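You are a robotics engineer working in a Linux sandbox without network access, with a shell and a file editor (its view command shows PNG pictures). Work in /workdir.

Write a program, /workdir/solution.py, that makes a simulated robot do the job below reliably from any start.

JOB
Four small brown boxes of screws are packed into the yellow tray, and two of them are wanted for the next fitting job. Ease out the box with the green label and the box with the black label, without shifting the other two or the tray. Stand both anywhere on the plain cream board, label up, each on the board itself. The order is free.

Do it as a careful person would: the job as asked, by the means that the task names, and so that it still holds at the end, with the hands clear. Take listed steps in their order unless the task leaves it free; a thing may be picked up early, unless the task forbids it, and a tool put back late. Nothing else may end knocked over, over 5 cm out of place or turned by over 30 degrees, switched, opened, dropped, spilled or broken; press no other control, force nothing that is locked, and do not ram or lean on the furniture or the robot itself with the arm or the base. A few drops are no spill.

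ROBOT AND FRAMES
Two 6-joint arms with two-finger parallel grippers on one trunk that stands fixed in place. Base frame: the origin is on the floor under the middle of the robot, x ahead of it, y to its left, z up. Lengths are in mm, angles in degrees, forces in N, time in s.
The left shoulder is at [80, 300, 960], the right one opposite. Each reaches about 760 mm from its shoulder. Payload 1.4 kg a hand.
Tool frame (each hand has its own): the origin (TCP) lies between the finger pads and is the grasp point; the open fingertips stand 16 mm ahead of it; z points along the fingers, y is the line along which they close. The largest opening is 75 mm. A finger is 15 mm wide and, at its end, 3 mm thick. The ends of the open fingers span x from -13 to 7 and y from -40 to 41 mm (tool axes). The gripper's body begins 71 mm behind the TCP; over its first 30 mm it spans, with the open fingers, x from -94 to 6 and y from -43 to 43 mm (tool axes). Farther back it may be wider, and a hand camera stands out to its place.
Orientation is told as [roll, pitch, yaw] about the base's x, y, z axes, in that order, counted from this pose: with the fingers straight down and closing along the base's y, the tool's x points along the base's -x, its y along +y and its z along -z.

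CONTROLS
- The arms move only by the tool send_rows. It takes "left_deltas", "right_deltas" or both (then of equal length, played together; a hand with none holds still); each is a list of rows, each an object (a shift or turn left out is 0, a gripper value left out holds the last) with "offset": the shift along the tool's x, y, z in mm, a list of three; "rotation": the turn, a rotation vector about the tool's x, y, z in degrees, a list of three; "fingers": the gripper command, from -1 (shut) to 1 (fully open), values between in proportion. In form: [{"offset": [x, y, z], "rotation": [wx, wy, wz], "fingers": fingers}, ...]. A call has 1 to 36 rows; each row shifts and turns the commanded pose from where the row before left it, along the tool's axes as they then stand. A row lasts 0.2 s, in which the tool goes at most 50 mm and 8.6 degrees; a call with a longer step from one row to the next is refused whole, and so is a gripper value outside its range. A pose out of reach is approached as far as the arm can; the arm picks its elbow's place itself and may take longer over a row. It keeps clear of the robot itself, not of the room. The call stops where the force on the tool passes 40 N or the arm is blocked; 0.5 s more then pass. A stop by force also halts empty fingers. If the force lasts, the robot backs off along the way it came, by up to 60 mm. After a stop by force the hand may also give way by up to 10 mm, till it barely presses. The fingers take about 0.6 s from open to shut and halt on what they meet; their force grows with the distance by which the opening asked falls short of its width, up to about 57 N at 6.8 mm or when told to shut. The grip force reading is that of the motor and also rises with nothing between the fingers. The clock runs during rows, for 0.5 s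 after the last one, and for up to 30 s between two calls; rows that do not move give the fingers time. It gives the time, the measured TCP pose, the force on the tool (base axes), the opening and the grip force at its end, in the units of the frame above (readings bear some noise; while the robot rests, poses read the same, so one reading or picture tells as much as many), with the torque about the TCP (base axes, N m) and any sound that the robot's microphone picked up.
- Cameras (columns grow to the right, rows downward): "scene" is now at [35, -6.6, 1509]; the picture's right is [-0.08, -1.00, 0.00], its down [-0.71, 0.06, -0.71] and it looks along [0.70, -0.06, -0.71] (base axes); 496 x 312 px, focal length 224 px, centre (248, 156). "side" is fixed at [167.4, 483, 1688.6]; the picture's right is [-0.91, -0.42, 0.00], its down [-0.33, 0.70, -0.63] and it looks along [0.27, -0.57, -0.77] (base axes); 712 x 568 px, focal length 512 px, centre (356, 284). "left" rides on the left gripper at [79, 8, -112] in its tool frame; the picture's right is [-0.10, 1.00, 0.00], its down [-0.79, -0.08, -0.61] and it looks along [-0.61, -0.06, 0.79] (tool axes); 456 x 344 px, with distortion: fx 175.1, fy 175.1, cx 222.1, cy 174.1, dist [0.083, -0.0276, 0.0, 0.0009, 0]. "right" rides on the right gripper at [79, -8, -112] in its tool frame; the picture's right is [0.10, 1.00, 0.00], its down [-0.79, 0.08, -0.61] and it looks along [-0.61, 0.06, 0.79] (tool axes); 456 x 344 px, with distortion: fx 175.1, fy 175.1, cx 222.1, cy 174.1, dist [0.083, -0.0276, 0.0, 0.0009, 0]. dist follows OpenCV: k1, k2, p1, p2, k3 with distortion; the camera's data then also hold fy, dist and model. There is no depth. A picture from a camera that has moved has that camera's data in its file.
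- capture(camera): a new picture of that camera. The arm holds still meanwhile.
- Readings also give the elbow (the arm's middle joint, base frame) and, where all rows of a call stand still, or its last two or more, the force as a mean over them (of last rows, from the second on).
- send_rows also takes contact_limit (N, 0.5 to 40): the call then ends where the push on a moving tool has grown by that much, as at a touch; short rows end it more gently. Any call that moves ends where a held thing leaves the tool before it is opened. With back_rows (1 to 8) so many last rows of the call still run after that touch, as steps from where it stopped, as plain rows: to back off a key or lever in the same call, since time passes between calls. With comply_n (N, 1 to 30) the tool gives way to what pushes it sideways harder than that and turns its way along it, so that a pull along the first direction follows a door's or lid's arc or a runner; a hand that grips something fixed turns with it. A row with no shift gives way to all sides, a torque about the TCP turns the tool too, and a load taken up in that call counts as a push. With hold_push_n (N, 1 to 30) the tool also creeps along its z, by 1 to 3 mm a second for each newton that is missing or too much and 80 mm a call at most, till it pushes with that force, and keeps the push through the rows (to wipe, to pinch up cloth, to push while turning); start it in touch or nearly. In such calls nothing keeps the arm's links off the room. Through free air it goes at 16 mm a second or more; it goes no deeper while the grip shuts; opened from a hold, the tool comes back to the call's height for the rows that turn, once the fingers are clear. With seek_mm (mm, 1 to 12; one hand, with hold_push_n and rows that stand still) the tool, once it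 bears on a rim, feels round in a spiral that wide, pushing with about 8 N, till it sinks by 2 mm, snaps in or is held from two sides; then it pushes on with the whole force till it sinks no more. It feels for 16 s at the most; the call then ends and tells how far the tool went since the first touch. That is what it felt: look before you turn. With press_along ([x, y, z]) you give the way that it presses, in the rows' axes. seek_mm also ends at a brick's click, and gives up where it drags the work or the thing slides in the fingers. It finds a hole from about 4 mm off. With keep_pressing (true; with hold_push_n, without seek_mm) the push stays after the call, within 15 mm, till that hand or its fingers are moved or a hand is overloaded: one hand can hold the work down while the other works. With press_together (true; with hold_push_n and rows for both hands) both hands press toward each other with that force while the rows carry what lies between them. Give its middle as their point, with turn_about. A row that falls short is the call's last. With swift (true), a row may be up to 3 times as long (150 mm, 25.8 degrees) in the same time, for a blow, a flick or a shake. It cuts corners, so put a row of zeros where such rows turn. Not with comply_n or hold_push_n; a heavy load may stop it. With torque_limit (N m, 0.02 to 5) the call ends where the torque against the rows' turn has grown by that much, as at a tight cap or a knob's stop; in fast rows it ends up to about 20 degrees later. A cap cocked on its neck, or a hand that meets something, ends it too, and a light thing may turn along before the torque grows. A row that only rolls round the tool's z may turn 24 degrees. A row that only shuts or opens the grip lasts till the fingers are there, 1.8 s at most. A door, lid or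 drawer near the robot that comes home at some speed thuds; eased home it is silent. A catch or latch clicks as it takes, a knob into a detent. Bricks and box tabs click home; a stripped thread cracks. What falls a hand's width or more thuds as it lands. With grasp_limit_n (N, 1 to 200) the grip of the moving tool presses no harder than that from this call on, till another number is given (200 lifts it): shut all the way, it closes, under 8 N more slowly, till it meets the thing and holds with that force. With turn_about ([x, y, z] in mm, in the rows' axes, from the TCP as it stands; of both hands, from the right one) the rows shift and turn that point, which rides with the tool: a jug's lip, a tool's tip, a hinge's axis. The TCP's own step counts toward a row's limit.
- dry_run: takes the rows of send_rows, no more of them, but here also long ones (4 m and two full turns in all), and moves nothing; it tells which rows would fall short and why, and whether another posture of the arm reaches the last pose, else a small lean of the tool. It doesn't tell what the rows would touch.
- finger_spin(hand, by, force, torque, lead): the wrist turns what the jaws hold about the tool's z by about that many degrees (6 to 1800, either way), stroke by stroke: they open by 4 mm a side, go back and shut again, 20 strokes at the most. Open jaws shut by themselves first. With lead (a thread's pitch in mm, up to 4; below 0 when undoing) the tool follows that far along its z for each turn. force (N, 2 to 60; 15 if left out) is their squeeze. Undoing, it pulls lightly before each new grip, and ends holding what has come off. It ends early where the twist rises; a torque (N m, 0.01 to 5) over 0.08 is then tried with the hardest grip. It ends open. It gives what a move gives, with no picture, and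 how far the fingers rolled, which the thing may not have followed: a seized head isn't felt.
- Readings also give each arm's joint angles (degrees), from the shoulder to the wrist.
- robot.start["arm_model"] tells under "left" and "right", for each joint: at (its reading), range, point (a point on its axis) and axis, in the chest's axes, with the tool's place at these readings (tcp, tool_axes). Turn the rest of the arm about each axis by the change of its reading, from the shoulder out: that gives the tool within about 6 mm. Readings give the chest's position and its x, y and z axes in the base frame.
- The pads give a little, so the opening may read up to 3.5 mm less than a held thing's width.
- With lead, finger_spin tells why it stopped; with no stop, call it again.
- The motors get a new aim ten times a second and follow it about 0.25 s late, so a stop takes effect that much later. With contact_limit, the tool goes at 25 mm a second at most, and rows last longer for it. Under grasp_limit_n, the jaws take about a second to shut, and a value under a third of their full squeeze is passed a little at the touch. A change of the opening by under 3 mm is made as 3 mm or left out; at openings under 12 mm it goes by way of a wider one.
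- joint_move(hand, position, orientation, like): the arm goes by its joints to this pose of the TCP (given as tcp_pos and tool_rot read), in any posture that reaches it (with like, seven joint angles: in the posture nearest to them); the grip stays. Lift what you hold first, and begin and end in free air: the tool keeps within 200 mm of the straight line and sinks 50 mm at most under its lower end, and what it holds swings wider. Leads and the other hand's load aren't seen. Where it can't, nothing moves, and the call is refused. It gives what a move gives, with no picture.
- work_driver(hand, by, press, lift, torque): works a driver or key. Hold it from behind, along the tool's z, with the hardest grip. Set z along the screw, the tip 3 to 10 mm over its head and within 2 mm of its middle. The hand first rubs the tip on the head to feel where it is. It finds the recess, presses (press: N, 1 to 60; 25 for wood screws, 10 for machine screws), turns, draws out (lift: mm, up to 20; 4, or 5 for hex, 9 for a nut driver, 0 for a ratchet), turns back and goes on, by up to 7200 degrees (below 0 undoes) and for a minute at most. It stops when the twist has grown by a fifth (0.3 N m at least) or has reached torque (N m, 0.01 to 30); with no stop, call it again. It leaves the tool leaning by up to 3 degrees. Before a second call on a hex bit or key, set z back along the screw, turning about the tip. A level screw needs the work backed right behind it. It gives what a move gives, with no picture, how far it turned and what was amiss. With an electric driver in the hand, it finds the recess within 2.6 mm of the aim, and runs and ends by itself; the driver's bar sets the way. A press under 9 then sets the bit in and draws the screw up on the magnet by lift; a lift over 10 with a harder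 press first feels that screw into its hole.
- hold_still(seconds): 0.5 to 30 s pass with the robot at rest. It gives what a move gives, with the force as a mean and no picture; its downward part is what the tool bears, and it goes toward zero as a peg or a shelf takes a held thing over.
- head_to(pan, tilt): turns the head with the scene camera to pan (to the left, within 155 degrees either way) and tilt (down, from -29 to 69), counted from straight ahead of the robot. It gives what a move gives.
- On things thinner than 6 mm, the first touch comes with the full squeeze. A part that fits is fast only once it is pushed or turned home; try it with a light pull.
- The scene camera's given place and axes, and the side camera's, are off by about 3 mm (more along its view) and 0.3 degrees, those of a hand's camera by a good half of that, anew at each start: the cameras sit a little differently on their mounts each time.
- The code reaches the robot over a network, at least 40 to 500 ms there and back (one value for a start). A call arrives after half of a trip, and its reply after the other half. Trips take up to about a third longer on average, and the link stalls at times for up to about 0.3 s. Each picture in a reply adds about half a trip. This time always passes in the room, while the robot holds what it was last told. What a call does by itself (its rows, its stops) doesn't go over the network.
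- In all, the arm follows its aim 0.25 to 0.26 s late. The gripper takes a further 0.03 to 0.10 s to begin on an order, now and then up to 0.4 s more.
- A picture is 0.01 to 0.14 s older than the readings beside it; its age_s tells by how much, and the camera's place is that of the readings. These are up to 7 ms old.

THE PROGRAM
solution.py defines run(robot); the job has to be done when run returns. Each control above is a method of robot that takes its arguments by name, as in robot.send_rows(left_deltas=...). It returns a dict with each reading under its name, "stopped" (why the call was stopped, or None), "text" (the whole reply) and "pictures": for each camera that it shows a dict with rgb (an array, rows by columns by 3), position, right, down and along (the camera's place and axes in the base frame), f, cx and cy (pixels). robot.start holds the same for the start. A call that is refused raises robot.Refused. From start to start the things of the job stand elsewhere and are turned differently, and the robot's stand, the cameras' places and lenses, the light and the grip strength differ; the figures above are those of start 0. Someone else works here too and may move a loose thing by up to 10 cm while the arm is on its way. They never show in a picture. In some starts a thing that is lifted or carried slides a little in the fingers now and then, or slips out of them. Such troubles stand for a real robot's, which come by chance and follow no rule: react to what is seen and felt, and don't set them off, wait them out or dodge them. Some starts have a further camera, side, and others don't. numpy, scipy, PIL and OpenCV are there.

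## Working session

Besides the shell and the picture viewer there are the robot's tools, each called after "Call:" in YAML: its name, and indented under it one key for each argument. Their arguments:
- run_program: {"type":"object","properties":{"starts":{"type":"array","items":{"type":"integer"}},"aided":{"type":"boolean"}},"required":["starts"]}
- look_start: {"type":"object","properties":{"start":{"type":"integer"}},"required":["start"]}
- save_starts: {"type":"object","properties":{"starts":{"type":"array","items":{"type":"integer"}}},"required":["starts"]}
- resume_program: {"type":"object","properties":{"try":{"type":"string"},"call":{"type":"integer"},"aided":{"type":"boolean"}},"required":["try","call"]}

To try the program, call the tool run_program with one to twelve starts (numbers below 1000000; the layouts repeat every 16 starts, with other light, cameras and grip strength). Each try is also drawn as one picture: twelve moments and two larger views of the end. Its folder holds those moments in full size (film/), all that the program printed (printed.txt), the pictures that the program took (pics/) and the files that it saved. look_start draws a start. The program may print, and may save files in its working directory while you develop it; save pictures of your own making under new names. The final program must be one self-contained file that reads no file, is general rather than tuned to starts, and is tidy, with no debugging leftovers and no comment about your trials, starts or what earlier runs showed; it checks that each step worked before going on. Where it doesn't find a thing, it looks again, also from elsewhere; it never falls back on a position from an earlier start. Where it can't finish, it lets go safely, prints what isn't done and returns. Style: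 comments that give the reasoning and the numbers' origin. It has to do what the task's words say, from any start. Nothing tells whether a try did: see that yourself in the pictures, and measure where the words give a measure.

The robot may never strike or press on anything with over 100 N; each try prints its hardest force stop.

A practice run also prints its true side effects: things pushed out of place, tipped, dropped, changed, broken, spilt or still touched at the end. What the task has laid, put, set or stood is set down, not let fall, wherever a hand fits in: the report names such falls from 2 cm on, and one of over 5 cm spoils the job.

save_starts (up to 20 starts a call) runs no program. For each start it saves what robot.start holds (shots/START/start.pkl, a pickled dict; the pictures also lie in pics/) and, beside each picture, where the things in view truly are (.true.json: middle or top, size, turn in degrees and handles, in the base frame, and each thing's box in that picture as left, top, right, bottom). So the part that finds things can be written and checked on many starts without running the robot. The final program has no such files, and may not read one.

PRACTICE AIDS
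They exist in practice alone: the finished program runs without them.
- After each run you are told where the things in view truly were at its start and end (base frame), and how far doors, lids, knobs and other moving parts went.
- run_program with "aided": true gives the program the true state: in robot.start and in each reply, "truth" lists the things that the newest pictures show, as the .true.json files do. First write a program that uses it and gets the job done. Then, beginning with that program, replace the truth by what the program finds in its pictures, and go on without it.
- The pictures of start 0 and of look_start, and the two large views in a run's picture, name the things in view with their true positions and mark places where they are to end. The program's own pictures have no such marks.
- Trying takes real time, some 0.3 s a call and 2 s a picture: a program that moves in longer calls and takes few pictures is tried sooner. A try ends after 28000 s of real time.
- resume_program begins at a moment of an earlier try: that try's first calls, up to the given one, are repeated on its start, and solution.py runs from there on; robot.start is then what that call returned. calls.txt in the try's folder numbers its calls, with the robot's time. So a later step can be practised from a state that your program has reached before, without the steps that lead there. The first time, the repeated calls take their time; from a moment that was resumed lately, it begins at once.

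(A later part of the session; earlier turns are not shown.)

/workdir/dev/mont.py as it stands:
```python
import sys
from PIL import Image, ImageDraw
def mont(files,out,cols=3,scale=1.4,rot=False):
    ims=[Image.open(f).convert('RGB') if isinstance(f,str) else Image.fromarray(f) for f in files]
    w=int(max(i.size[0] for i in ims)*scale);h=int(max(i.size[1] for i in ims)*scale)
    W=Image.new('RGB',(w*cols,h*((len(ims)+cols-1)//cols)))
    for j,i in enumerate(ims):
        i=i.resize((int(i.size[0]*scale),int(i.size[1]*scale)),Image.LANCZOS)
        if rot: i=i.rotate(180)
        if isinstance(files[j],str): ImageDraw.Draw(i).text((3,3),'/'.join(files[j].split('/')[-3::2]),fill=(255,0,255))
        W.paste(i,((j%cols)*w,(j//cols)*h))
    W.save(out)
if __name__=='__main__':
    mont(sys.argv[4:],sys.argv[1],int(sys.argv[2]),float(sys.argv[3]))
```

```bash
cd /workdir/dev; cat job.py; cat devtail.py; cat kin.py; cat show.py; cat vt.py
```

```text
# ---------------------------------------------------------------------------
# The hand
# ---------------------------------------------------------------------------
FINGERS_DOWN = np.diag([-1.0, 1.0, -1.0])
FULL_OPENING = 75.0
# Half width of the two shut fingers (second row) along the tool's z (first row),
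# measured in the hand camera on their face toward it, at tool x = 6.
WEDGE = np.array([[-40.0, -30.0, -20.0, -10.0, 0.0, 10.0], [20.7, 16.0, 11.2, 7.0, 5.0, 3.2]])


class Setback(Exception):
    """A step did not work out; the job goes on from a fresh look."""


def hand_pose(p, yaw, tilt):
    """Jaws level, fingers pointing down and leaning forward by `tilt`."""
    return Pose(p, turn(UP * yaw) @ turn([0, -tilt, 0]) @ FINGERS_DOWN)


def between(a, b, share):
    return Pose(a.p + share * (b.p - a.p), a.R @ turn(share * rotvec(a.R.T @ b.R)))


class Hand:
    """One arm. `read` is what its motors tell, `pose` where the hand truly is."""

    def __init__(self, robot, side):
        self.robot, self.side = robot, side
        self.note(robot.start)
        self.aim = self.read
        self.error = Pose(np.zeros(3), np.eye(3))
        self.nominal_mount = self.read.inverse() @ View(robot.start["pictures"][side]).camera
        self.mount = self.nominal_mount
        model, chest = robot.start["arm_model"][side], np.array(robot.start["chest position"])
        base, shoulder, _, elbow, wrist = np.array(model["point"][:5]) + chest
        self.base = np.array([base[0], base[1], shoulder[2]])
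        self.shoulder_out = np.linalg.norm(shoulder - self.base)
        self.length = np.linalg.norm(elbow - shoulder) + np.linalg.norm(wrist - elbow)
        self.wrist = self.read.into(wrist)

    def note(self, reply):
        self.read = Pose(reply[self.side + "_tcp_pos"], Rotation.from_euler(
            "xyz", reply[self.side + "_tool_rot"], degrees=True).as_matrix() @ FINGERS_DOWN)
        self.gap = reply[self.side + "_finger_gap"]

    @property
    def pose(self):
        return self.read @ self.error

    def reserve(self, pose):
        """How much of the arm's stretch is left at this pose (mm)."""
        x, y, z = np.moveaxis(pose.out(self.wrist) - self.base, -1, 0)
        return self.length - np.hypot(np.hypot(x, y) - self.shoulder_out, z)

    def send(self, rows, **limits):
        """Play rows; gives why they were stopped, or None."""
        for first in range(0, len(rows), 36):
            reply = self.robot.send_rows(**{self.side + "_deltas": rows[first:first + 36]}, **limits)
            self.note(reply)
            if reply["stopped"]:
                self.aim = self.read
                return reply["stopped"]
        return None

    def follow(self, aims, speed, opening=None, **limits):
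        """Lead the commanded pose through `aims`, starting and ending gently."""
        path = [self.aim, *aims]
        # A degree of turn counts as 5 mm, which keeps a row under its 8.6 degrees.
        marks = np.cumsum([0] + [max(np.linalg.norm(b.p - a.p), 1e-6,
                                     5 * np.linalg.norm(rotvec(a.R.T @ b.R)))
                                 for a, b in zip(path, path[1:])])
        count = int(marks[-1] / (0.2 * speed)) + 2
        strides = np.ones(count)
        strides[[0, -1]] = 0.5
        rows = []
        for done in np.cumsum(strides) / strides.sum() * marks[-1]:
            leg = int(np.clip(np.searchsorted(marks, done) - 1, 0, len(aims) - 1))
            aim = between(path[leg], path[leg + 1],
                          (done - marks[leg]) / (marks[leg + 1] - marks[leg]))
            step = self.aim.inverse() @ aim
            rows.append({"offset": step.p.tolist(), "rotation": rotvec(step.R).tolist()})
            self.aim = aim
        if opening is not None:
            rows[0]["fingers"] = 2 * opening / FULL_OPENING - 1
        return self.send(rows, **limits)

    def move(self, *poses, speed=170, **options):
        """Go through these true poses, as far as the error of the readings is known."""
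        return self.follow([pose @ self.error.inverse() for pose in poses], speed, **options)

    def correct(self, pose, speed=60, **options):
        """Go on by what is still missing to `pose`, so keeping the lead the soft joints need."""
        now = self.pose
        step = np.r_[pose.p - now.p, rotvec(pose.R @ now.R.T)]
        return self.follow([self.aim.nudged(step)], speed, **options)

    def set_opening(self, opening, **limits):
        self.send([{"fingers": 2 * opening / FULL_OPENING - 1}, {"offset": [0, 0, 0]}], **limits)

    def view(self):
        view = View(self.robot.capture(camera=self.side)["pictures"][self.side])
        self.read = view.camera @ self.nominal_mount.inverse()
        view.camera = self.pose @ self.mount
        mask_hand(view, self.pose, self.gap)
        return view

    def place_at(self, pose):
        """Take note that the hand was seen to be at `pose`."""
        self.error = self.read.inverse() @ pose

    def calibrate(self, view):
        """Find how the camera sits on its mount, from the outline of the shut fingers.

        It is off by up to about 3 mm, as much as a finger has to spare between two boxes.
        """
        z = np.arange(-40.0, 10.1)
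        half = np.interp(z, *WEDGE)
        shifts = np.array([(0, y, z) for y in np.arange(-6, 6.1, 0.2)
                           for z in np.arange(-7, 7.1, 0.5)])
        light = np.log(view.rgb.mean(2) + 10)

        def light_at(y):
            points = np.stack([np.full_like(z, 6), y, z], 1) + shifts[:, None]
            return view.read(light, view.pixels(self.pose.out(points)))

        contrast = [np.clip(light_at(side * (half + 0.7)) - light_at(side * (half - 0.7)), -0.1, 0.5)
                    for side in (-1, 1)]
        best = (contrast[0] + contrast[1]).mean(1).argmax()
        print("CAL", shifts[best], contrast[0][best].mean(), contrast[1][best].mean())  # DEV
        if min(side[best].mean() for side in contrast) < 0.1:
            return False
        # Only the part across the line of sight can be seen, and only it matters.
        sight = np.array([6.0, 0.0, -10.0]) - self.mount.p
        shift = shifts[best] - sight * (shifts[best] @ sight) / (sight @ sight)
        self.mount = self.mount.shifted(-shift)
        view.camera = self.pose @ self.mount
        return True


# ---------------------------------------------------------------------------
# The job
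# ---------------------------------------------------------------------------
BENCH = 900.0
TILT = 45.0


class Job:
    def __init__(self, robot):
        self.robot = robot
        self.hand, self.other_hand = Hand(robot, "right"), Hand(robot, "left")
        self.things = {}
        self.calibrated = False
        self.held = None   # the box in the hand, its pose in the tool's frame

    def park(self, hand):
        """Raise the hand and swing it outward, out of the head camera's view of the work."""
        outward = np.sign(hand.base[1])
        rest = hand_pose(hand.base + (190, outward * 170, 80), outward * 35, 15)
        now = hand.pose
        if hand.move(now.shifted(UP * max(0, 1020 - now.p[2])), rest, opening=0):
            raise Setback("the arm was stopped on its way aside")

    def survey(self):
        """Find board, tray and boxes with the head camera."""
        view = View(self.robot.capture(camera="scene")["pictures"]["scene"])
        found = []
        for name, size, pattern, feature, z in (
                ("board", BOARD, slab_pattern(BOARD, BOARD_RGB, 8), tone, 18),
                ("tray", TRAY, slab_pattern(TRAY, TRAY_RGB, 8, (50, 140)), yellowness, 25)):
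            matches = search(view, {name: pattern}, feature, 8, np.array([520, 0, BENCH + z]), 450,
                             range(-90, 90, 5))
            if not matches:
                raise Setback("no " + name)
            pose = matches[0][2]
            found.append(Thing(name, size, level([*pose.p[:2], BENCH + size[2] / 2], pose.yaw)))
        board, tray = found
        middle = np.r_[(board.pose.p + tray.pose.p)[:2] / 2, BENCH + 64]
        for score, name, pose in search(view, {c: lid_pattern(c, 3) for c in LABEL_RGB}, tone, 3,
                                        middle, 400, range(-180, 180, 12)):
            if score > 0.55 and name not in [t.name for t in found]:
                foot = (board.top if board.inset(pose.p) > 0 else
                        BENCH + TRAY_WALL if tray.inset(pose.p) > 0 else BENCH)
                ray = pose.p - view.camera.p
                lid = view.camera.p + ray * (foot + BOX[2] - view.camera.p[2]) / ray[2]
                found.append(Thing(name, BOX, level(lid - UP * BOX[2] / 2, pose.yaw)))
        slacks = [[15, 15, 0, 0, 0, 6]] * 2 + [[3, 3, 0, 0, 0, 6]] * (len(found) - 2)
        _, found, quality = fit(view, view.camera, [0] * 6, found, slacks, [7, 5, 4, 3, 2, 2])
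        self.things = {t.name: t for t in found}
        dev_show("survey", view, view.camera, found, quality, None)  # DEV

    def look(self, view=None, wide=False):
        """Measure the hand's true pose against the things; gives how well each one matched."""
        hand = self.hand
        view = view or hand.view()
        if self.held:
            box = self.held.at(hand.pose @ self.held.pose)
            _, (box,), (quality,) = fit(view, hand.pose, [0] * 6, [box], [[4, 4, 4, 2, 4, 2]],
                                        [10, 8, 6, 4, 3, 2, 2])
            dev_show("held", view, view.camera, [box], [quality], hand)  # DEV
            self.held = box.at(hand.pose.inverse() @ box.pose)
            corners = np.vstack([box.outline() + s * box.pose.R[:, 2] * box.half[2] for s in (-1, 1)])
            cv2.fillConvexPoly(view.free, cv2.convexHull(view.pixels(corners).astype(np.int32)), 0)
        things = list(self.things.values())
        slacks = [[2, 2, 0, 0, 0, 1.5]] * len(things)
        spans = [14, 12, 10, 8, 6, 4, 3, 2, 2] if wide else [8, 6, 4, 3, 2, 2]
        pose, things, quality = fit(view, hand.pose, [5, 5, 5, 2, 2, 2], things, slacks, spans)
        hand.place_at(pose)
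        self.things = {t.name: t for t in things}
        dev_show("look", view, pose @ hand.mount, things, quality, hand)  # DEV
        return {t.name: q for t, q in zip(things, quality)}

    def register(self, view):
        """First alignment of the hand with the things, from the labels that its camera sees."""
        hand = self.hand
        middle = hand.pose.out([0, 0, 90])
        middle[2] = BENCH + 58
        matches = search(view, {c: lid_pattern(c, 3) for c in LABEL_RGB}, tone, 3, middle, 200,
                         range(-180, 180, 12))
        pairs = [(self.things[n].pose.out([(-30, 0, 27.5), (30, 0, 27.5)]),
                  view.pixels(p.out([(-30, 0, 0), (30, 0, 0)])))
                 for s, n, p in matches if s > 0.7 and n in self.things]
        if not pairs:
            raise Setback("no label in the hand camera")
        points, pixels = (np.vstack(part) for part in zip(*pairs))

        def miss(step):
            seen = view.pixels(points, hand.pose.nudged(step) @ hand.mount)
            return np.r_[(seen - pixels).ravel() / 3, step / [6, 6, 6, 3, 3, 3]]
        hand.place_at(hand.pose.nudged(least_squares(miss, np.zeros(6)).x))
        view.camera = hand.pose @ hand.mount

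    def grip_pose(self, name, above):
        box = self.things[name]
        return hand_pose(box.pose.out([2, 0, box.half[2] + above]), wrap(box.pose.yaw, 180), TILT)

    def pick(self, name):
        hand = self.hand
        grip = self.grip_pose(name, 0)
        hand.move(hand_pose(grip.p + turn(UP * grip.yaw) @ (-60, 0, 80), grip.yaw, 27), opening=0)
        view = hand.view()
        self.calibrated = self.calibrated or hand.calibrate(view)
        self.register(view)
        self.look(view, wide=True)
        hand.move(self.grip_pose(name, 34), opening=68, speed=120)
        for above in (34, 11, -5):
            if above != 34:
                stop = hand.correct(self.grip_pose(name, above), contact_limit=14)
                if stop:
                    raise Setback(stop)
            for _ in range(6):
                self.look()
                goal = self.grip_pose(name, above)
                miss = level(goal.p, goal.yaw).into(hand.pose.p)
                print("  miss", above, miss, rotvec(hand.pose.R @ goal.R.T))  # DEV
                if (np.abs(miss) < (5, 1.0 if above > 0 else 2.5, 4 if above > 0 else 2)).all():
                    break
                hand.correct(goal)
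        hand.set_opening(0)
        self.look()
        box = self.things.pop(name)
        self.held = box.at(hand.pose.inverse() @ box.pose)
        print("  held", self.held.pose.p, rotvec(self.held.pose.R))  # DEV
        stop = hand.correct(hand.pose.shifted(UP * 72), speed=50)
        self.look(wide=True)
        print("  held", self.held.pose.p, rotvec(self.held.pose.R))  # DEV
        if stop:
            raise Setback(stop)

    def spot(self, first):
        board, hand = self.things["board"], self.hand
        s = 1 if abs(wrap(board.pose.yaw)) < 90 else -1
        return level(board.pose.out([-s * 28, s * (-170 + 45 + (85 if first else 0)), 9 + 27.5]), wrap(board.pose.yaw, 180) + 0)

    def put(self, first):
        hand = self.hand
        spot = self.spot(first)
        start = hand.pose @ self.held.pose
        goal = spot.shifted(UP * 20)
        path = []
        for share in np.linspace(0, 1, 25):
            box = self.held.at(between(start, goal, share))
            foot = max([t.top + 14 for t in self.things.values() if clearance(box, t) < 20] + [BENCH + 38])
            path.append(Pose([*box.pose.p[:2], foot + 27.5], box.pose.R))
        for a, b in zip(path, path[1:]):
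            b.p[2] = max(b.p[2], a.p[2] - 0.7 * np.linalg.norm((a.p - b.p)[:2]))
        path.append(goal)
        stop = hand.move(*[p @ self.held.pose.inverse() for p in path[1:]], speed=100)
        if stop:
            raise Setback(stop)
        for _ in range(2):
            self.look(wide=True)
            print("  held", self.held.pose.p, rotvec(self.held.pose.R), "reserve", hand.reserve(hand.pose))  # DEV
            spot = self.spot(first)
            box = hand.pose @ self.held.pose
            print("  box miss", box.p - spot.p, rotvec(box.R @ spot.R.T))  # DEV
            if _ == 0:
                hand.correct(spot.shifted(UP * 12) @ self.held.pose.inverse())
        stop = hand.correct(spot.shifted(UP * -8) @ self.held.pose.inverse(), contact_limit=14, speed=30)
        self.look()
        box = hand.pose @ self.held.pose
        print("  box miss", box.p - spot.p, rotvec(box.R @ spot.R.T))  # DEV
        hand.set_opening(FULL_OPENING)
        self.things[self.held.name] = self.held.at(level([*box.p[:2], spot.p[2]], box.yaw))
        self.held = None
        self.look()
        hand.move(hand.pose.shifted(UP * 35 + turn(UP * hand.pose.yaw) @ (-20, 0, 0)), speed=70)
        hand.move(hand.pose.shifted(UP * 35 + turn(UP * hand.pose.yaw) @ (-60, 0, 0)))


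def run(robot):
    job = Job(robot)
    try:
        job.park(job.other_hand)
        job.park(job.hand)
        robot.head_to(pan=-3, tilt=50)
        for name in WANTED:
            job.survey()
            job.pick(name)
            job.put(name == WANTED[0])
            job.park(job.hand)
        job.survey()
    except Setback as why:
        print("setback", why)
        job.hand.view()  # DEV
        job.hand.robot.capture(camera="scene")  # DEV


# ----- development only -----
import pickle, traceback
np.set_printoptions(precision=1, suppress=True, linewidth=200)
_NAMES={'box of three and a half by sixteen screws':'green','box of five by seventy screws':'black','box of four by forty screws':'purple','box of four by thirty screws':'blue','cream panel offcut':'board','parts tray':'tray'}
_LOG=[];_N=[0]
def dev_show(tag, view, camera, things, quality, hand):
    _N[0]+=1
    e=''
    if hand is not None and tag!='held': e=f"err {hand.pose.p-hand.read.p} {rotvec(hand.pose.R@hand.read.R.T)}"
    print(f" #{_N[0]} {tag} {e}",' '.join(f"{t.name}:{q[0]:.2f}/{q[1]}" + (f"{t.pose.p.round()}{t.pose.yaw:.0f}" if tag=='survey' else '') for t,q in zip(things,quality)))
    _LOG.append(('show',_N[0],tag,view.rgb.astype('uint8'),view.free>0.5,view.focal,view.centre,view.dist,camera.p,camera.R,[(t.name,t.pose.p,t.pose.R) for t in things]))
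class _Spy:
    def __init__(s,r):
        s._r=r;s.start=r.start;s.Refused=r.Refused;s.T={};s.n=0;_LOG.append(('call','start',{},r.start));s.truth(r.start)
    def truth(s,r):
        for t in r.get('truth',[]):
            n=_NAMES.get(t['name'])
            if n:
                v=(t['centre'],t['yaw'],t.get('tilt'))
                if s.T.get(n)!=v: print('   TRUTH',n,*v)
                s.T[n]=v
    def __getattr__(s,name):
        f=getattr(s._r,name)
        def g(**kw):
            r=f(**kw);s.n+=1;_LOG.append(('call',name,kw,r))
            if name=='send_rows':
                side='right' if 'right_deltas' in kw else 'left'
                snd=[l for l in r['text'].split('\n') if 'sound' in l or 'heard' in l]
                print(f"[{s.n}] t={r['clock']} {side[0]} {len(kw[side+'_deltas'])} rows",r[side+'_tcp_pos'],r[side+'_tool_rot'],'F',r[side+'_contact_force'],'gap',r[side+'_finger_gap'],r[side+'_finger_force'],'STOP '+str(r['stopped']) if r['stopped'] else '',*snd)
            s.truth(r)
            return r
        return g
_run=run
def run(robot):
    try: _run(_Spy(robot))
    except Exception: print(traceback.format_exc())
    pickle.dump(_LOG,open('log.pkl','wb'))
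import numpy as np, pickle
from scipy.spatial.transform import Rotation as Rot
from scipy.optimize import least_squares
R0=np.diag([-1.,1.,-1.])
def rpy(r): return Rot.from_euler('xyz',r,degrees=True).as_matrix()@R0
class Arm:
    def __init__(s,m,chest):
        s.m={k:np.array(v,float) for k,v in m.items()}; s.chest=np.array(chest)
        s.idx=[i for i in range(7) if s.m['range'][i][1]>s.m['range'][i][0]]
    def fk(s,q):
        m=s.m;R=np.eye(3);t=np.zeros(3)
        for i in s.idx:
            a=m['axis'][i]/np.linalg.norm(m['axis'][i])
            Ri=Rot.from_rotvec(a*np.radians(q[i]-m['at'][i])).as_matrix()
            t=t+R@(m['point'][i]-Ri@m['point'][i]);R=R@Ri
        return R@m['tcp']+t+s.chest, R@m['tool_axes'].T
    def ik(s,p,R,q0=None):
        q=np.array(s.m['at'] if q0 is None else q0,float)
        def f(x):
            q[s.idx]=x;pp,RR=s.fk(q)
            return np.r_[pp-p,Rot.from_matrix(RR@R.T).as_rotvec()*300]
        r=least_squares(f,q[s.idx],bounds=(s.m['range'][s.idx,0],s.m['range'][s.idx,1]))
        q[s.idx]=r.x
        return q,np.linalg.norm(r.fun)
if __name__=='__main__':
    d=pickle.load(open('../shots/0/start.pkl','rb'))
    A=Arm(d['arm_model']['right'],d['chest position'])
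    d1=pickle.load(open('../shots/1/start.pkl','rb'))
    p,R=A.fk(d1['right_joint angles']);print(p,d1['right_tcp_pos'],R.round(3),rpy(d1['right_tool_rot']).round(3),d1['right_tool_rot'],d1['right_joint angles'])
    np.set_printoptions(precision=1,suppress=True,linewidth=150)
    for th in (20,25,30,35,40,45):
        for p,yaw in (((580,-223,945),0),((580,-223,1010),0),((530,-123,945),0),((530,-123,1010),0),((480,-297,945),0),((560,-10,960),30),((560,60,960),36),((455,90,960),45),((455,165,960),50)):
            q,e=A.ik(np.array(p,float),rpy([0,-th,yaw]))
            print(th,p,yaw,q,round(e,1))
import sys
from vt import *
from mont import mont
def shows(run):
    for e in pickle.load(open(f'/workdir/runs/{run}/log.pkl','rb')):
        if e[0]=='show':
            _,n,tag,rgb,free,focal,centre,dist,p,R,th=e
            v=View.__new__(View);v.rgb=rgb.astype('f');v.free=free.astype('f');v.focal=focal;v.centre=centre;v.dist=dist;v.camera=Pose(p,R)
            yield n,tag,v,[Thing(nm,BOARD if nm=='board' else TRAY if nm=='tray' else BOX,Pose(pp,RR)) for nm,pp,RR in th]
if __name__=='__main__':
    ims=[]
    for a in sys.argv[1:]:
        run,ns=a.split(':');ns=[int(x) for x in ns.split(',')]
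        for n,tag,v,th in shows(run):
            if n in ns:
                rgb=v.rgb.copy();im=draw(v,v.camera,th,1.3)
                raw=cv2.resize(rgb,None,fx=1.3,fy=1.3).astype('uint8');m=cv2.resize(v.free,None,fx=1.3,fy=1.3)<.5;im[m]=raw[m]
                if tag!='survey': im=im[::-1,::-1].copy()
                cv2.putText(im,f'{run} #{n} {tag}',(3,14),0,.5,(255,0,255));ims.append(im)
    mont(ims,'/workdir/pics/m0.png',min(3,len(ims)),1)
from vision import *
import pickle,json,glob,time
np.set_printoptions(precision=1,suppress=True,linewidth=170)
NAMES={'box of three and a half by sixteen screws':'green','box of five by seventy screws':'black','box of four by forty screws':'purple','box of four by thirty screws':'blue','cream panel offcut':'board','parts tray':'tray'}
def truth_things(lst):
    o={}
    for t in lst:
        n=NAMES.get(t['name'])
        if n:
            size=BOARD if n=='board' else TRAY if n=='tray' else BOX
            p=np.array(t['centre']);p[2]=np.mean(t['foot_top_z'])
            o[n]=Thing(n,size,level(p,wrap(t['yaw']-90,180) if n=='tray' else wrap(t['yaw'],180) if n=='board' else wrap(t['yaw']-180)))
    return o
def shot(s):
    d=pickle.load(open(f'../shots/{s}/start.pkl','rb'));l=[]
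    for f in glob.glob(f'../shots/{s}/pics/*.true.json'): l+=json.load(open(f))['things']
    return d,truth_things(l)
def draw(view,camera,things,sc=3):
    im=cv2.resize(view.rgb,None,fx=sc,fy=sc,interpolation=cv2.INTER_CUBIC).clip(0,255).astype('uint8')
    im[cv2.resize(view.free,None,fx=sc,fy=sc)<.5,2]=120
    for t,(local,found,normal,w) in zip(things,edge_marks(view,camera,things,3)):
        if not len(local): continue
        px=view.pixels(t.pose.out(local),camera)
        for p,f,n,ww in zip(px,found,normal,w):
            ok=ww>.1 and np.linalg.norm(p-f)<1
            d=n[::-1]*(1,-1)*2
            cv2.line(im,tuple((((p-d)+.5)*sc*16-8).astype(int)),tuple((((p+d)+.5)*sc*16-8).astype(int)),(0,255,255) if ok else (255,0,0),1,cv2.LINE_AA,4)
    return im
```

View /workdir/start0/pics/000_side.png

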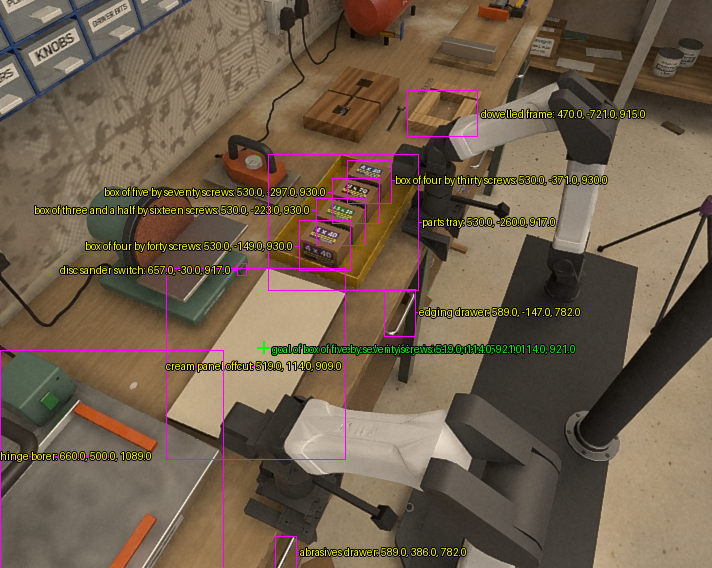

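```bash
cd /workdir; cat runs/003_start0/printed.txt | cut -c1-220; ls runs/003_start0; cat dev/stiff.py; python3 -c "
import pickle,numpy as np
d=pickle.load(open('shots/0/start.pkl','rb'))
print(d.keys());print(d['arm_model']['right'])"
```

```text
   TRUTH green [530.0, -223.0, 930.0] 180.0 0
   TRUTH board [519.0, 114.0, 909.0] -177.0 0
   TRUTH black [530.0, -297.0, 930.0] 180.0 0
   TRUTH tray [530.0, -260.0, 917.0] 90.0 0
   TRUTH blue [530.0, -371.0, 930.0] 180.0 0
   TRUTH purple [530.0, -149.0, 930.0] -180.0 0
[1] t=2.9 l 11 rows [247.4, 468.5, 1038.7] [0.2, -14.3, 35.2] F [3.5, -0.2, 2.4] gap 0.0 43.7 
[2] t=5.9 r 11 rows [248.4, -468.7, 1034.7] [-0.1, -13.8, -35.0] F [1.9, -0.7, 1.2] gap 0.0 44.6 
 #1 survey  board:1.00/52[514. 116. 909.]2 tray:0.70/66[ 527. -260.  918.]-0 green:0.98/50[ 523. -219.  930.]0 purple:0.96/55[ 523. -146.  930.]0 blue:0.98/48[ 522. -366.  930.]0 black:0.98/49[ 523. -292.  930.]-1
[5] t=14.3 r 11 rows [461.8, -220.2, 1038.1] [0.6, -27.0, -0.6] F [-8.2, -2.5, -6.0] gap 0.0 43.8 
CAL [0.  0.4 0. ] 0.41383728 0.49527612
 #2 look err [-4.4  2.1 -3.6] [ 0.3  1.3 -0.6] board:0.91/32 tray:0.67/42 green:0.83/35 purple:0.89/55 blue:0.85/48 black:0.87/55
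[7] t=17.4 r 6 rows [526.9, -218.8, 992.8] [0.1, -45.4, 0.6] F [4.9, 0.8, 1.8] gap 67.9 0.1 
 #3 look err [-4.4  2.3 -3.9] [0.3 2.7 0.1] board:1.00/6 tray:1.00/1 green:0.91/46 purple:0.87/46 blue:0.86/21 black:0.87/47
  miss 34 [-2.7  2.3 -2.7] [0.2 2.1 1. ]
[9] t=18.9 r 2 rows [530.3, -221.7, 994.3] [-0.7, -47.5, 0.4] F [5.2, 2.5, 1.4] gap 67.9 0.0 
 #4 look err [-4.3  1.9 -4.2] [0.3 2.6 0.3] board:1.00/4 tray:0.00/0 green:0.88/43 purple:0.81/47 blue:0.80/20 black:0.93/46
  miss 34 [ 0.4 -0.4 -2.4] [-0.2  0.   0.3]
[11] t=20.9 r 3 rows [530.2, -220.1, 979.0] [-0.5, -48.2, 0.4] F [2.4, 1.1, 3.1] gap 67.9 0.0 
 #5 look err [-4.5  1.3 -3.8] [ 0.2  2.5 -0.1] board:1.00/3 tray:0.00/0 green:0.83/41 purple:0.86/43 blue:0.88/17 black:0.80/45
  miss 11 [ 0.7 -0.4  6.2] [-0.2 -0.8 -0.1]
[13] t=22.5 r 2 rows [530.3, -220.9, 978.4] [-0.2, -48.2, -0.1] F [2.2, 0.4, 1.9] gap 67.9 0.0 
 #6 look err [-5.1  1.6 -3.6] [0.2 2.5 0.1] board:1.00/3 tray:0.00/0 green:0.85/40 purple:0.88/42 blue:0.89/18 black:0.80/45
  miss 11 [ 0.1 -0.3  5.7] [ 0.  -0.8 -0.3]
[15] t=24.1 r 2 rows [530.2, -220.9, 971.8] [-0.1, -47.5, 0.0] F [-5.0, 0.9, -1.8] gap 67.9 0.0 
 #7 look err [-4.5  2.2 -3.4] [ 0.2  2.6 -0. ] board:1.00/3 tray:0.00/0 green:0.74/38 purple:0.87/39 blue:0.89/18 black:0.86/44
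  miss 11 [-0.3  0.5 -0.6] [0.1 0.  0. ]
[17] t=26.1 r 3 rows [529.5, -221.0, 958.5] [-0.1, -47.3, 0.0] F [0.1, 0.3, 2.8] gap 67.9 0.0 
 #8 look err [-4.8  2.1 -3.4] [-0.   1.5  0.4] board:1.00/1 tray:0.00/1 green:0.88/32 purple:0.81/31 blue:0.65/17 black:0.89/35
  miss -5 [-1.5  0.5  1.8] [-0.1 -0.8 -0. ]
[19] t=28.5 r 2 rows [530.0, -220.8, 958.8] [-0.1, -47.5, 0.1] F [0.1, 0.3, 2.0] gap 46.3 48.9  heard: crack
   TRUTH green [530.0, -223.0, 930.0] -180.0 0
   TRUTH purple [530.0, -149.0, 930.0] 180.0 0
   TRUTH black [530.0, -297.0, 930.0] -180.0 0
   TRUTH purple [530.0, -149.0, 930.0] -180.0 0
   TRUTH blue [530.0, -371.0, 930.0] -180.0 0
 #9 look err [-4.8  2.2 -3.4] [-0.   1.5  0.4] board:1.00/1 tray:0.00/1 green:0.79/24 purple:0.78/37 blue:0.76/17 black:0.90/42
  held [18.1 -1.2 16.6] [  -0.1 -134.     0.2]
[21] t=31.5 r 9 rows [523.6, -222.4, 1004.8] [-1.2, -43.8, 0.9] F [-0.3, -0.8, -4.9] gap 46.1 48.3 
   TRUTH green [522.0, -225.0, 975.0] -180.0 4
 #10 held  green:0.71/24
 #11 look err [-3.8  3.5 -4.3] [0.1 2.7 0.5] board:1.00/10 tray:0.60/5 purple:0.95/40 blue:0.71/24 black:0.86/37
  held [17.7 -1.4 17.3] [   0.5 -133.9   -0.8]
[23] t=36.1 r 17 rows [486.3, 72.2, 984.2] [-0.8, -46.7, 3.1] F [-8.9, -11.0, -6.6] gap 46.1 48.3 
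   TRUTH green [491.0, 64.0, 953.0] -177.0 2
   TRUTH purple [530.0, -147.0, 930.0] -179.0 0
 #12 held  green:0.67/24
 #13 look err [-0.7 -2.9 -6.4] [-1.9  1.7 -0.3] board:0.96/25 tray:0.94/17 purple:0.90/10 blue:0.00/0 black:0.00/0
  held [17.7 -1.7 17.4] [   0.3 -134.    -1.4] reserve 17.01646491468796
  box miss [-2.  -8.4  7.4] [-3.3  0.9 -0.6]
[25] t=37.9 r 3 rows [488.6, 79.2, 983.1] [2.0, -47.3, 1.4] F [5.5, 6.0, 0.4] gap 46.1 48.2 
   TRUTH green [494.0, 72.0, 950.0] -177.0 0
 #14 held  green:0.62/24
 #15 look err [-0.2 -4.  -7.8] [-1.9  1.7 -0. ] board:0.96/26 tray:0.93/15 purple:1.00/5 blue:0.00/0 black:0.00/0
  held [17.7 -1.6 17.5] [   0.9 -134.    -1. ] reserve 19.670875783647546
  box miss [ 0.7 -1.1  4.3] [-1.   0.4 -0.5]
[27] t=40.0 r 4 rows [487.7, 79.4, 979.5] [3.9, -48.6, 0.1] F [6.4, 7.9, 5.7] gap 46.1 47.8 
   TRUTH green [494.0, 72.0, 947.0] -177.0 2
 #16 held  green:0.71/24
 #17 look err [-0.4 -6.6 -7.2] [-1.9  1.8  0.7] board:1.00/26 tray:0.73/15 purple:1.00/5 blue:0.00/0 black:0.00/0
  box miss [ 0.1 -3.4  1.6] [-0.2 -0.8  0.5]
[29] t=41.7 r 2 rows [491.4, 83.0, 981.7] [5.6, -49.6, -1.1] F [3.7, 4.6, 2.0] gap 75.0 0.1 
   TRUTH green [494.0, 72.0, 945.0] -177.0 0
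 #18 look err [-0.1 -4.7 -7.7] [-1.9  1.3  0.3] board:0.95/22 tray:1.00/13 purple:1.00/3 blue:0.00/0 black:0.00/0 green:0.76/37
[31] t=43.8 r 4 rows [472.8, 82.9, 1010.2] [5.2, -48.9, -0.7] F [-3.7, -6.1, -2.7] gap 75.0 0.1 
[32] t=45.2 r 3 rows [418.2, 82.8, 1040.7] [5.3, -48.7, -0.6] F [4.2, 6.2, 1.3] gap 75.0 0.0 
[33] t=49.7 r 19 rows [257.8, -464.5, 1045.9] [1.2, -16.4, -36.4] F [-2.2, 2.8, -3.5] gap 0.0 44.0 
 #19 survey  board:1.00/52[514. 117. 909.]2 tray:0.65/66[ 525. -258.  918.]1 purple:0.95/55[ 523. -143.  930.]1 blue:0.96/48[ 523. -366.  930.]0 black:0.96/55[ 523. -292.  930.]-1 green:0.76/55[488.  79. 946.]4
[35] t=57.3 r 10 rows [466.1, -286.3, 1046.3] [2.4, -28.2, -3.2] F [-3.8, -0.1, -2.0] gap 0.0 43.6 
 #20 look err [-5.3  0.5  1.4] [1.2 2.4 0.1] board:1.00/16 tray:0.71/45 purple:0.89/55 blue:0.89/55 black:0.88/41 green:0.00/0
[37] t=60.6 r 6 rows [530.4, -293.2, 989.8] [-1.0, -46.6, 1.0] F [0.2, 0.7, 0.0] gap 67.9 0.0 
 #21 look err [-4.9 -0.  -3.1] [1.6 2.1 1. ] board:0.00/0 tray:1.00/2 purple:0.80/40 blue:0.59/41 black:0.86/44 green:0.00/0
  miss 34 [-0.4  3.9 -5.6] [0.9 0.4 0.8]
[39] t=62.2 r 2 rows [530.6, -296.0, 991.4] [-2.2, -46.7, 1.2] F [-1.5, 0.2, -1.8] gap 67.9 0.0 
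 #22 look err [-4.8 -0.3 -3.6] [1.7 2.2 1.1] board:0.00/0 tray:1.00/3 purple:0.81/37 blue:0.54/41 black:0.86/44 green:0.00/0
  miss 34 [-0.2  1.  -4.3] [0.1 0.5 0.5]
[41] t=64.0 r 2 rows [531.3, -297.9, 994.8] [-2.5, -47.3, 1.0] F [3.8, -0.3, 0.0] gap 67.9 0.0 
 #23 look err [-4.8 -0.2 -3.7] [1.8 2.1 1.3] board:0.00/0 tray:1.00/4 purple:0.78/37 blue:0.60/42 black:0.85/41 green:0.00/0
  miss 34 [ 0.5 -0.4 -1.1] [ 0.  -0.2 -0.1]
[43] t=66.1 r 3 rows [531.7, -297.3, 981.8] [-2.6, -48.0, 1.1] F [5.1, 0.2, 2.1] gap 67.9 0.1 
 #24 look err [-5.2  0.3 -3.6] [1.4 1.9 1. ] board:0.00/0 tray:1.00/2 purple:0.81/36 blue:0.54/39 black:0.86/43 green:0.00/0
  miss 11 [-0.1 -0.   9. ] [-0.3 -1.1 -0.3]
[45] t=67.8 r 2 rows [531.2, -297.2, 977.7] [-2.4, -47.6, 1.1] F [-2.0, 0.2, 0.3] gap 67.9 0.0 
 #25 look err [-6.   1.8 -2.7] [1.2 2.2 0.8] board:0.00/0 tray:1.00/2 purple:0.81/37 blue:0.65/43 black:0.88/41 green:0.00/0
  miss 11 [-0.3  0.2  5.6] [-0.5 -0.4 -0.5]
[47] t=69.4 r 2 rows [531.4, -296.4, 972.9] [-1.9, -47.2, 1.1] F [-2.8, 0.5, 1.4] gap 67.9 0.0 
 #26 look err [-6.6  3.6 -2.6] [0.8 1.9 0.5] board:0.00/0 tray:0.50/2 purple:0.76/37 blue:0.80/44 black:0.95/37 green:0.00/0
  miss 11 [-0.7  1.5  0.7] [-0.5 -0.3 -0.1]
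[49] t=71.0 r 2 rows [531.4, -298.9, 968.2] [-1.4, -46.6, 0.7] F [-8.0, 0.4, -1.7] gap 67.9 0.0 
 #27 look err [-6.6  3.9 -2.9] [0.8 1.4 0.3] board:0.00/0 tray:1.00/2 purple:0.81/37 blue:0.83/42 black:0.85/34 green:0.00/0
  miss 11 [-0.9 -0.6 -3.6] [-0.2 -0.3 -0.2]
[51] t=72.8 r 3 rows [534.1, -298.6, 960.0] [-1.1, -46.5, 0.6] F [-0.7, 0.6, 2.7] gap 67.9 0.1 
 #28 look err [-6.7  3.9 -2.9] [0.6 1.4 0.1] board:0.00/0 tray:1.00/1 purple:0.66/35 blue:0.95/38 black:0.94/31 green:0.00/0
  miss -5 [ 1.6 -0.6  4.1] [-0.1 -0.2 -0.2]
[53] t=74.4 r 2 rows [533.8, -297.5, 956.9] [-0.5, -46.5, 0.7] F [0.4, 0.3, 2.4] gap 67.9 0.0 
 #29 look err [-6.5  4.2 -2.8] [0.5 1.4 0. ] board:0.00/0 tray:0.00/0 purple:0.72/36 blue:0.89/35 black:0.91/33 green:0.00/0
  miss -5 [1.4 0.6 1. ] [ 0.2 -0.1  0.1]
[55] t=76.7 r 2 rows [533.8, -297.3, 956.8] [-0.5, -46.5, 0.7] F [-1.0, 0.7, 2.5] gap 57.7 55.1 
   TRUTH black [530.0, -298.0, 930.0] -180.0 0
 #30 look err [-7.   4.8 -2.8] [0.4 1.4 0.1] board:0.00/0 tray:1.00/2 purple:0.81/36 blue:0.93/40 black:0.74/31 green:0.00/0
  held [18.2 -1.5 14.9] [   1.4 -134.9   -0.7]
[57] t=79.7 r 9 rows [514.1, -297.9, 991.1] [-0.4, -39.1, 0.7] F [-3.7, 0.2, -8.7] gap 57.7 54.9 
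   TRUTH black [507.0, -298.0, 964.0] -180.0 8
 #31 held  black:0.84/31
 #32 look err [-6.6  5.4 -3. ] [ 0.2  2.5 -0.3] board:1.00/1 tray:0.67/3 purple:0.96/49 blue:0.87/39 green:0.00/0
  held [18.3 -1.4 16.3] [   1.  -135.9   -1.9]
[59] t=84.5 r 18 rows [492.3, -109.0, 995.2] [-24.4, -40.5, 11.8] F [-9.6, -20.4, 0.6] gap 56.8 49.8 
   TRUTH green [496.0, 88.0, 945.0] -178.0 0
   TRUTH board [522.0, 128.0, 909.0] -179.0 0
   TRUTH black [489.0, -129.0, 971.0] 174.0 21
   TRUTH purple [534.0, -74.0, 930.0] -179.0 0
   TRUTH tray [535.0, -211.0, 917.0] 91.0 0
   TRUTH blue [537.0, -322.0, 930.0] -179.0 0
 #33 held  black:0.73/30
 #34 look err [ -7.9   9.9 -10. ] [0.  0.9 0.4] board:0.28/18 tray:0.25/8 purple:0.29/7 blue:0.50/22 green:0.35/20
  held [18.3 -1.  16.5] [   1.4 -135.9   -1.2] reserve 70.3502184466592
  box miss [  -4.9 -101.4   16.9] [-18.8   2.2  -5.6]
[61] t=88.8 r 10 rows [479.4, -120.5, 991.4] [-31.5, -37.0, 15.2] F [0.2, 0.6, 3.3] gap 54.9 50.0 STOP stopped in row 10 (right hand): the arm was blocked; the commanded pose is now the measured one heard: crack
   TRUTH board [522.0, 129.0, 909.0] -179.0 0
   TRUTH black [475.0, -136.0, 968.0] 173.0 26
   TRUTH purple [535.0, -75.0, 930.0] -179.0 0
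   TRUTH tray [534.0, -212.0, 917.0] 91.0 0
   TRUTH blue [536.0, -322.0, 930.0] -179.0 0
   TRUTH black [478.0, -132.0, 967.0] 173.0 25
 #35 held  black:0.81/26
 #36 look err [ -1.5   5.3 -15.3] [ 0.1  0.8 -0.8] board:0.26/23 tray:0.44/9 purple:0.00/0 blue:0.46/39 green:0.50/12
  held [18.4 -0.8 17.7] [   2.  -136.3   -1.6] reserve 69.0165508213181
  box miss [  -6.3 -116.7    7.4] [-23.8   3.5  -7.1]
[63] t=92.0 r 22 rows [481.0, -119.4, 988.0] [-28.7, -38.0, 12.2] F [-1.2, -0.9, -0.1] gap 54.9 50.2 STOP stopped in row 10 (right hand): the force on the tool changed by as much as was asked; the commanded pose now lies
   TRUTH black [477.0, -134.0, 964.0] 172.0 24
   TRUTH purple [534.0, -76.0, 930.0] -178.0 0
   TRUTH tray [532.0, -212.0, 917.0] 91.0 0
   TRUTH blue [535.0, -323.0, 930.0] -179.0 0
 #37 held  black:0.83/23
 #38 look err [ -1.    5.2 -14.8] [ 0.3  0.3 -0.9] board:0.30/23 tray:0.30/10 purple:0.00/0 blue:0.56/45 green:0.50/12
  box miss [  -7.2 -118.3    4.6] [-22.5   3.3  -9.1]
[65] t=93.7 r 2 rows [481.4, -123.0, 992.1] [-30.1, -38.0, 12.9] F [0.3, 0.6, 2.6] gap 74.6 0.0 
   TRUTH black [494.0, -145.0, 930.0] 173.0 0
   TRUTH purple [536.0, -75.0, 930.0] -179.0 0
   TRUTH tray [533.0, -212.0, 917.0] 91.0 0
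   TRUTH blue [535.0, -322.0, 930.0] -179.0 0
 #39 look err [ -0.6   5.8 -16.3] [ 0.5  0.  -1.2] board:0.19/21 tray:0.36/11 purple:0.40/5 blue:0.49/47 green:0.40/10 black:0.32/37
[67] t=96.0 r 5 rows [465.2, -117.3, 1019.3] [-28.8, -38.0, 12.6] F [5.8, 4.3, 1.6] gap 74.9 0.1 
[68] t=97.4 r 3 rows [409.0, -104.0, 1051.2] [-26.8, -38.6, 11.8] F [5.2, 3.8, 2.3] gap 74.9 0.2 
[69] t=100.9 r 14 rows [253.4, -480.6, 1038.0] [1.7, -15.7, -33.9] F [-2.0, 3.4, -3.5] gap 0.0 43.8 
 #40 survey  board:0.98/46[517. 131. 909.]1 tray:0.62/58[ 527. -208.  918.]3 purple:0.94/48[530. -72. 930.]1 blue:0.91/55[ 528. -317.  930.]1 green:0.78/55[490.  94. 946.]3 black:0.92/52[ 488. -142.  930.]-11
calls.txt
film
film.png
log.pkl
pics
printed.txt
solution.py
from kin import *
import sys
np.set_printoptions(precision=1,suppress=True,linewidth=170)
log=pickle.load(open(f'../runs/{sys.argv[1]}/log.pkl','rb'))
st=log[0][3];A=Arm(st['arm_model']['right'],st['chest position'])
p=np.array(st['right_tcp_pos']);R=rpy(st['right_tool_rot']);n=0
for e in log[1:]:
    if e[0]!='call': continue
    n+=1
    _,name,kw,r=e
    if name=='send_rows' and 'right_deltas' in kw:
        for row in kw['right_deltas']:
            p=p+R@np.array(row.get('offset',[0,0,0]));R=R@Rot.from_rotvec(row.get('rotation',[0,0,0]),degrees=True).as_matrix()
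        q=np.array(r['right_joint angles']);qc,err=A.ik(p,R,q)
        pp,_=A.fk(q)
        tau=np.array([(A.fk(q+np.eye(7)[i]*.01)[0][2]-pp[2])/np.radians(.01)/1000 for i in range(7)])
        if n<60: print(n,'lead',p-r['right_tcp_pos'],'dq',(qc-q)[A.idx],'lever',(tau[A.idx]*1000).round(),round(err,1),r['right_finger_gap'])
dict_keys(['stopped', 'text', 'clock', 'left_tcp_pos', 'left_tool_rot', 'left_contact_force', 'left_wrist_torque', 'left_finger_gap', 'left_finger_force', 'left_joint angles', 'left_elbow', 'right_tcp_pos', 'right_tool_rot', 'right_contact_force', 'right_wrist_torque', 'right_finger_gap', 'right_finger_force', 'right_joint angles', 'right_elbow', 'chest position', 'chest axes', 'head pan, tilt', 'pictures', 'arm_model'])
{'at': [-0.29, 7.91, 0.0, 118.28, 53.44, 90.4, -0.25], 'range': [[-148.0, 173.0], [-88.0, 118.0], [0.0, 0.0], [2.0, 175.0], [-88.0, 88.0], [2.0, 178.0], [-118.0, 118.0]], 'point': [[60.0, -300.0, -40.9], [80.0, -300.1, 0.0], [80.0, -300.1, 0.0], [116.3, -300.3, 261.5], [349.5, -301.5, 165.2], [389.5, -301.7, 91.5], [350.2, -301.7, 55.9]], 'axis': [[0.0, 0.0, 1.0], [0.0051, 1.0, 0.0], [0.0, 0.0, 0.0], [0.0051, 1.0, 0.0], [0.0051, 1.0, 0.0], [-1.0, 0.0051, -0.0063], [0.0063, -0.007, -1.0]], 'slides': [False, False, False, False, False, False, False], 'tcp': [307.0, -302.6, -75.3], 'tool_axes': [[-1.0, 0.0007, -0.0063], [0.0008, 1.0, -0.007], [0.0063, -0.007, -1.0]]}
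```

```bash
cd /workdir/dev; python3 stiff.py 003_start0; python3 - <<'E'
import pickle
log=pickle.load(open('../runs/003_start0/log.pkl','rb'))
for e in log[1:]:
    if e[0]=='call' and e[3].get('stopped'): print(e[3]['text'][:700]);print('--')
E
```

```text
2 lead [ 1.5 -1.2  5.3] dq [-0.1 -0.5 -0.8 -0.  -0.3 -0.1] lever [   0. -233. -260.  -14.    1.   -0.] 0.0 0.0
5 lead [ 2.9  1.1 -0.1] dq [ 0.3  0.9 -1.2  0.4  0.5 -0.3] lever [   0. -390. -314.  -69.    6.    0.] 0.0 0.0
7 lead [ 1.4 -1.5  4.1] dq [-0.  -0.4  0.1 -0.5  0.3 -0.5] lever [   0. -454. -389. -138.   12.    0.] 0.0 67.9
9 lead [ 0.7 -0.9  5.3] dq [-0.1 -0.5 -0.1 -0.3  0.3 -0.1] lever [   0. -456. -395. -144.   14.   -0.] 0.0 67.9
11 lead [ 0.4 -2.1  0. ] dq [-0.1 -0.1  0.2 -0.3  0.4  0.2] lever [   0. -457. -396. -147.   14.   -0.] 0.0 67.9
13 lead [-0.4 -0.9 -5.6] dq [-0.1  0.5  0.3 -0.2  0.1  0.2] lever [   0. -456. -395. -147.   14.   -0.] 0.0 67.9
15 lead [-0.3 -0.6 -4.7] dq [ 0.   0.6 -0.   0.1  0.1  0. ] lever [   0. -456. -392. -145.   13.   -0.] 0.0 67.9
17 lead [ 0.7 -1.1 -6.8] dq [-0.1  0.7  0.4 -0.6  0.2 -0.1] lever [   0. -456. -389. -144.   13.   -0.] 0.0 67.9
19 lead [ 0.2 -1.3 -7.1] dq [-0.1  0.7  0.4 -0.5  0.2 -0.1] lever [   0. -456. -389. -145.   13.   -0.] 0.0 46.3
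21 lead [ 6.6  0.3 18.9] dq [-0.1 -1.  -1.3 -0.9  0.2  0. ] lever [   0. -450. -383. -131.   14.   -1.] 0.0 46.1
23 lead [ 4.8  3.4 10.1] dq [ 0.1  0.  -1.2 -0.8  1.1  0. ] lever [   0. -542. -356. -107.   53.   -0.] 0.0 46.1
25 lead [ 4.1  3.4 16. ] dq [-0.  -1.5  0.6 -2.3  0.3  0.2] lever [   0. -549. -363. -113.   49.    1.] 0.0 46.1
27 lead [4.1 3.9 7.3] dq [-0.1 -0.9  1.  -2.7 -0.2  0. ] lever [   0. -548. -371. -120.   48.    2.] 0.0 46.1
29 lead [0.4 0.3 5.1] dq [-0.1 -0.9  0.8 -0.9 -0.2  0.1] lever [   0. -553. -376. -125.   47.    3.] 0.0 75.0
31 lead [-0.1 -0.2  6. ] dq [ 0.1 -0.6  0.  -0.2  0.5 -0.2] lever [   0. -540. -368. -121.   49.    3.] 0.0 75.0
32 lead [-3.4 -2.6  4.1] dq [ 0.2 -1.   0.7  0.3  0.4  0.3] lever [   0. -500. -357. -112.   55.    3.] 0.0 75.0
33 lead [ 0.1 -3.9  0.3] dq [-0.7  0.7 -0.6  0.1 -0.4 -0.5] lever [   0. -237. -269.  -25.   -4.    1.] 0.0 0.0
35 lead [ 2.9  0.3 -1.4] dq [ 0.2  0.6 -0.3 -0.4  0.3 -0.5] lever [   0. -386. -319.  -75.   -3.    2.] 0.0 0.0
37 lead [ 1.4 -1.2  2.7] dq [-0.  -0.3  0.4 -0.8  0.2 -0.3] lever [   0. -451. -395. -145.    2.   -1.] 0.0 67.9
39 lead [ 1.6 -2.4  6.7] dq [-0.2 -0.7 -0.1 -0.4  0.4 -0.2] lever [   0. -451. -395. -145.    4.   -1.] 0.0 67.9
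41 lead [ 1.1 -1.5  7.6] dq [-0.1 -0.6 -0.4 -0.2  0.4 -0.1] lever [   0. -451. -397. -146.    5.   -1.] 0.0 67.9
43 lead [ 0.1 -1.7 -1.3] dq [-0.1  0.1  0.3 -0.5  0.3 -0.1] lever [   0. -451. -397. -149.    5.   -1.] 0.0 67.9
45 lead [ 0.7 -1.8 -6.2] dq [-0.2  0.7  0.2 -0.3 -0.2 -0.2] lever [   0. -451. -396. -148.    5.   -1.] 0.0 67.9
47 lead [ 0.8 -2.8 -6.9] dq [-0.5  0.9  0.1 -0.4 -0.3 -0.3] lever [   0. -451. -394. -146.    4.   -1.] 0.0 67.9
49 lead [ 1.5 -1.8 -2.9] dq [-0.4  0.7 -0.4  0.1 -0.5 -0.2] lever [   0. -451. -391. -144.    3.   -1.] 0.0 67.9
51 lead [-0.2 -1.4 -7.1] dq [-0.3  0.7  0.5 -0.6 -0.5 -0.3] lever [   0. -454. -389. -144.    2.   -1.] 0.0 67.9
53 lead [-1.5 -2.  -8.1] dq [-0.2  0.6  0.8 -0.7 -0.1 -0.1] lever [   0. -454. -389. -144.    1.   -0.] 0.0 67.9
55 lead [-1.5 -2.2 -8. ] dq [-0.2  0.6  0.7 -0.7 -0.  -0.1] lever [   0. -453. -388. -144.    0.   -0.] 0.0 57.7
57 lead [18.2 -1.6 29.7] dq [-0.3 -1.2 -1.8 -3.6 -0.  -0. ] lever [   0. -434. -370. -118.    1.   -0.] 0.0 57.7
59 lead [  8.6 100.4  -4.4] dq [  4.5   2.1  -0.8 -12.9 -12.4   5.6] lever [   0. -444. -321.  -69.   77.  -14.] 0.0 56.8
clock: 88.8
left_tcp_pos: [247.7, 470.1, 1039.8]
left_tool_rot: [0.3, -14.7, 35.2]
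left_contact_force: [1.1, 2.0, 2.8]
left_wrist_torque: [-0.01, 0.0, 0.06]
left_finger_gap: 0.0
left_finger_force: 43.3
left_joint angles: [-41.9, -6.5, 0.0, 96.3, 75.6, 88.6, -6.5]
left_elbow: [52.9, 292.9, 1221.9]
right_tcp_pos: [479.4, -120.5, 991.4]
right_tool_rot: [-31.5, -37.0, 15.2]
right_contact_force: [0.2, 0.6, 3.3]
right_wrist_torque: [-0.06, 0.5, 0.03]
right_finger_gap: 54.9
right_finger_force: 50.0
right_joint angles: [35.7, 28.7, 0.0, 73.4, 54.3, 132.0, 22.1]
right_elbow: [179.0, -214.1, 1191.9]
right joints allow a turn about the tool's z of: [90.0, -140.0]
chest position: [-0.2, 0.2, 960.0]
ches
--
clock: 92.0
left_tcp_pos: [247.7, 470.0, 1039.8]
left_tool_rot: [0.3, -14.7, 35.3]
left_contact_force: [-0.2, 0.6, 0.3]
left_wrist_torque: [0.01, 0.04, -0.01]
left_finger_gap: 0.0
left_finger_force: 43.5
left_joint angles: [-42.0, -6.5, 0.0, 96.3, 75.6, 88.6, -6.5]
left_elbow: [52.9, 292.9, 1221.9]
right_tcp_pos: [481.0, -119.4, 988.0]
right_tool_rot: [-28.7, -38.0, 12.2]
right_contact_force: [-1.2, -0.9, -0.1]
right_wrist_torque: [-0.04, -0.02, -0.01]
right_finger_gap: 54.9
right_finger_force: 50.2
right_joint angles: [35.2, 28.5, 0.0, 73.9, 53.4, 130.8, 24.0]
right_elbow: [179.1, -216.1, 1192.0]
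right joints allow a turn about the tool's z of: [90.0, -150.0]
chest position: [-0.1, 0.1, 960
--
```

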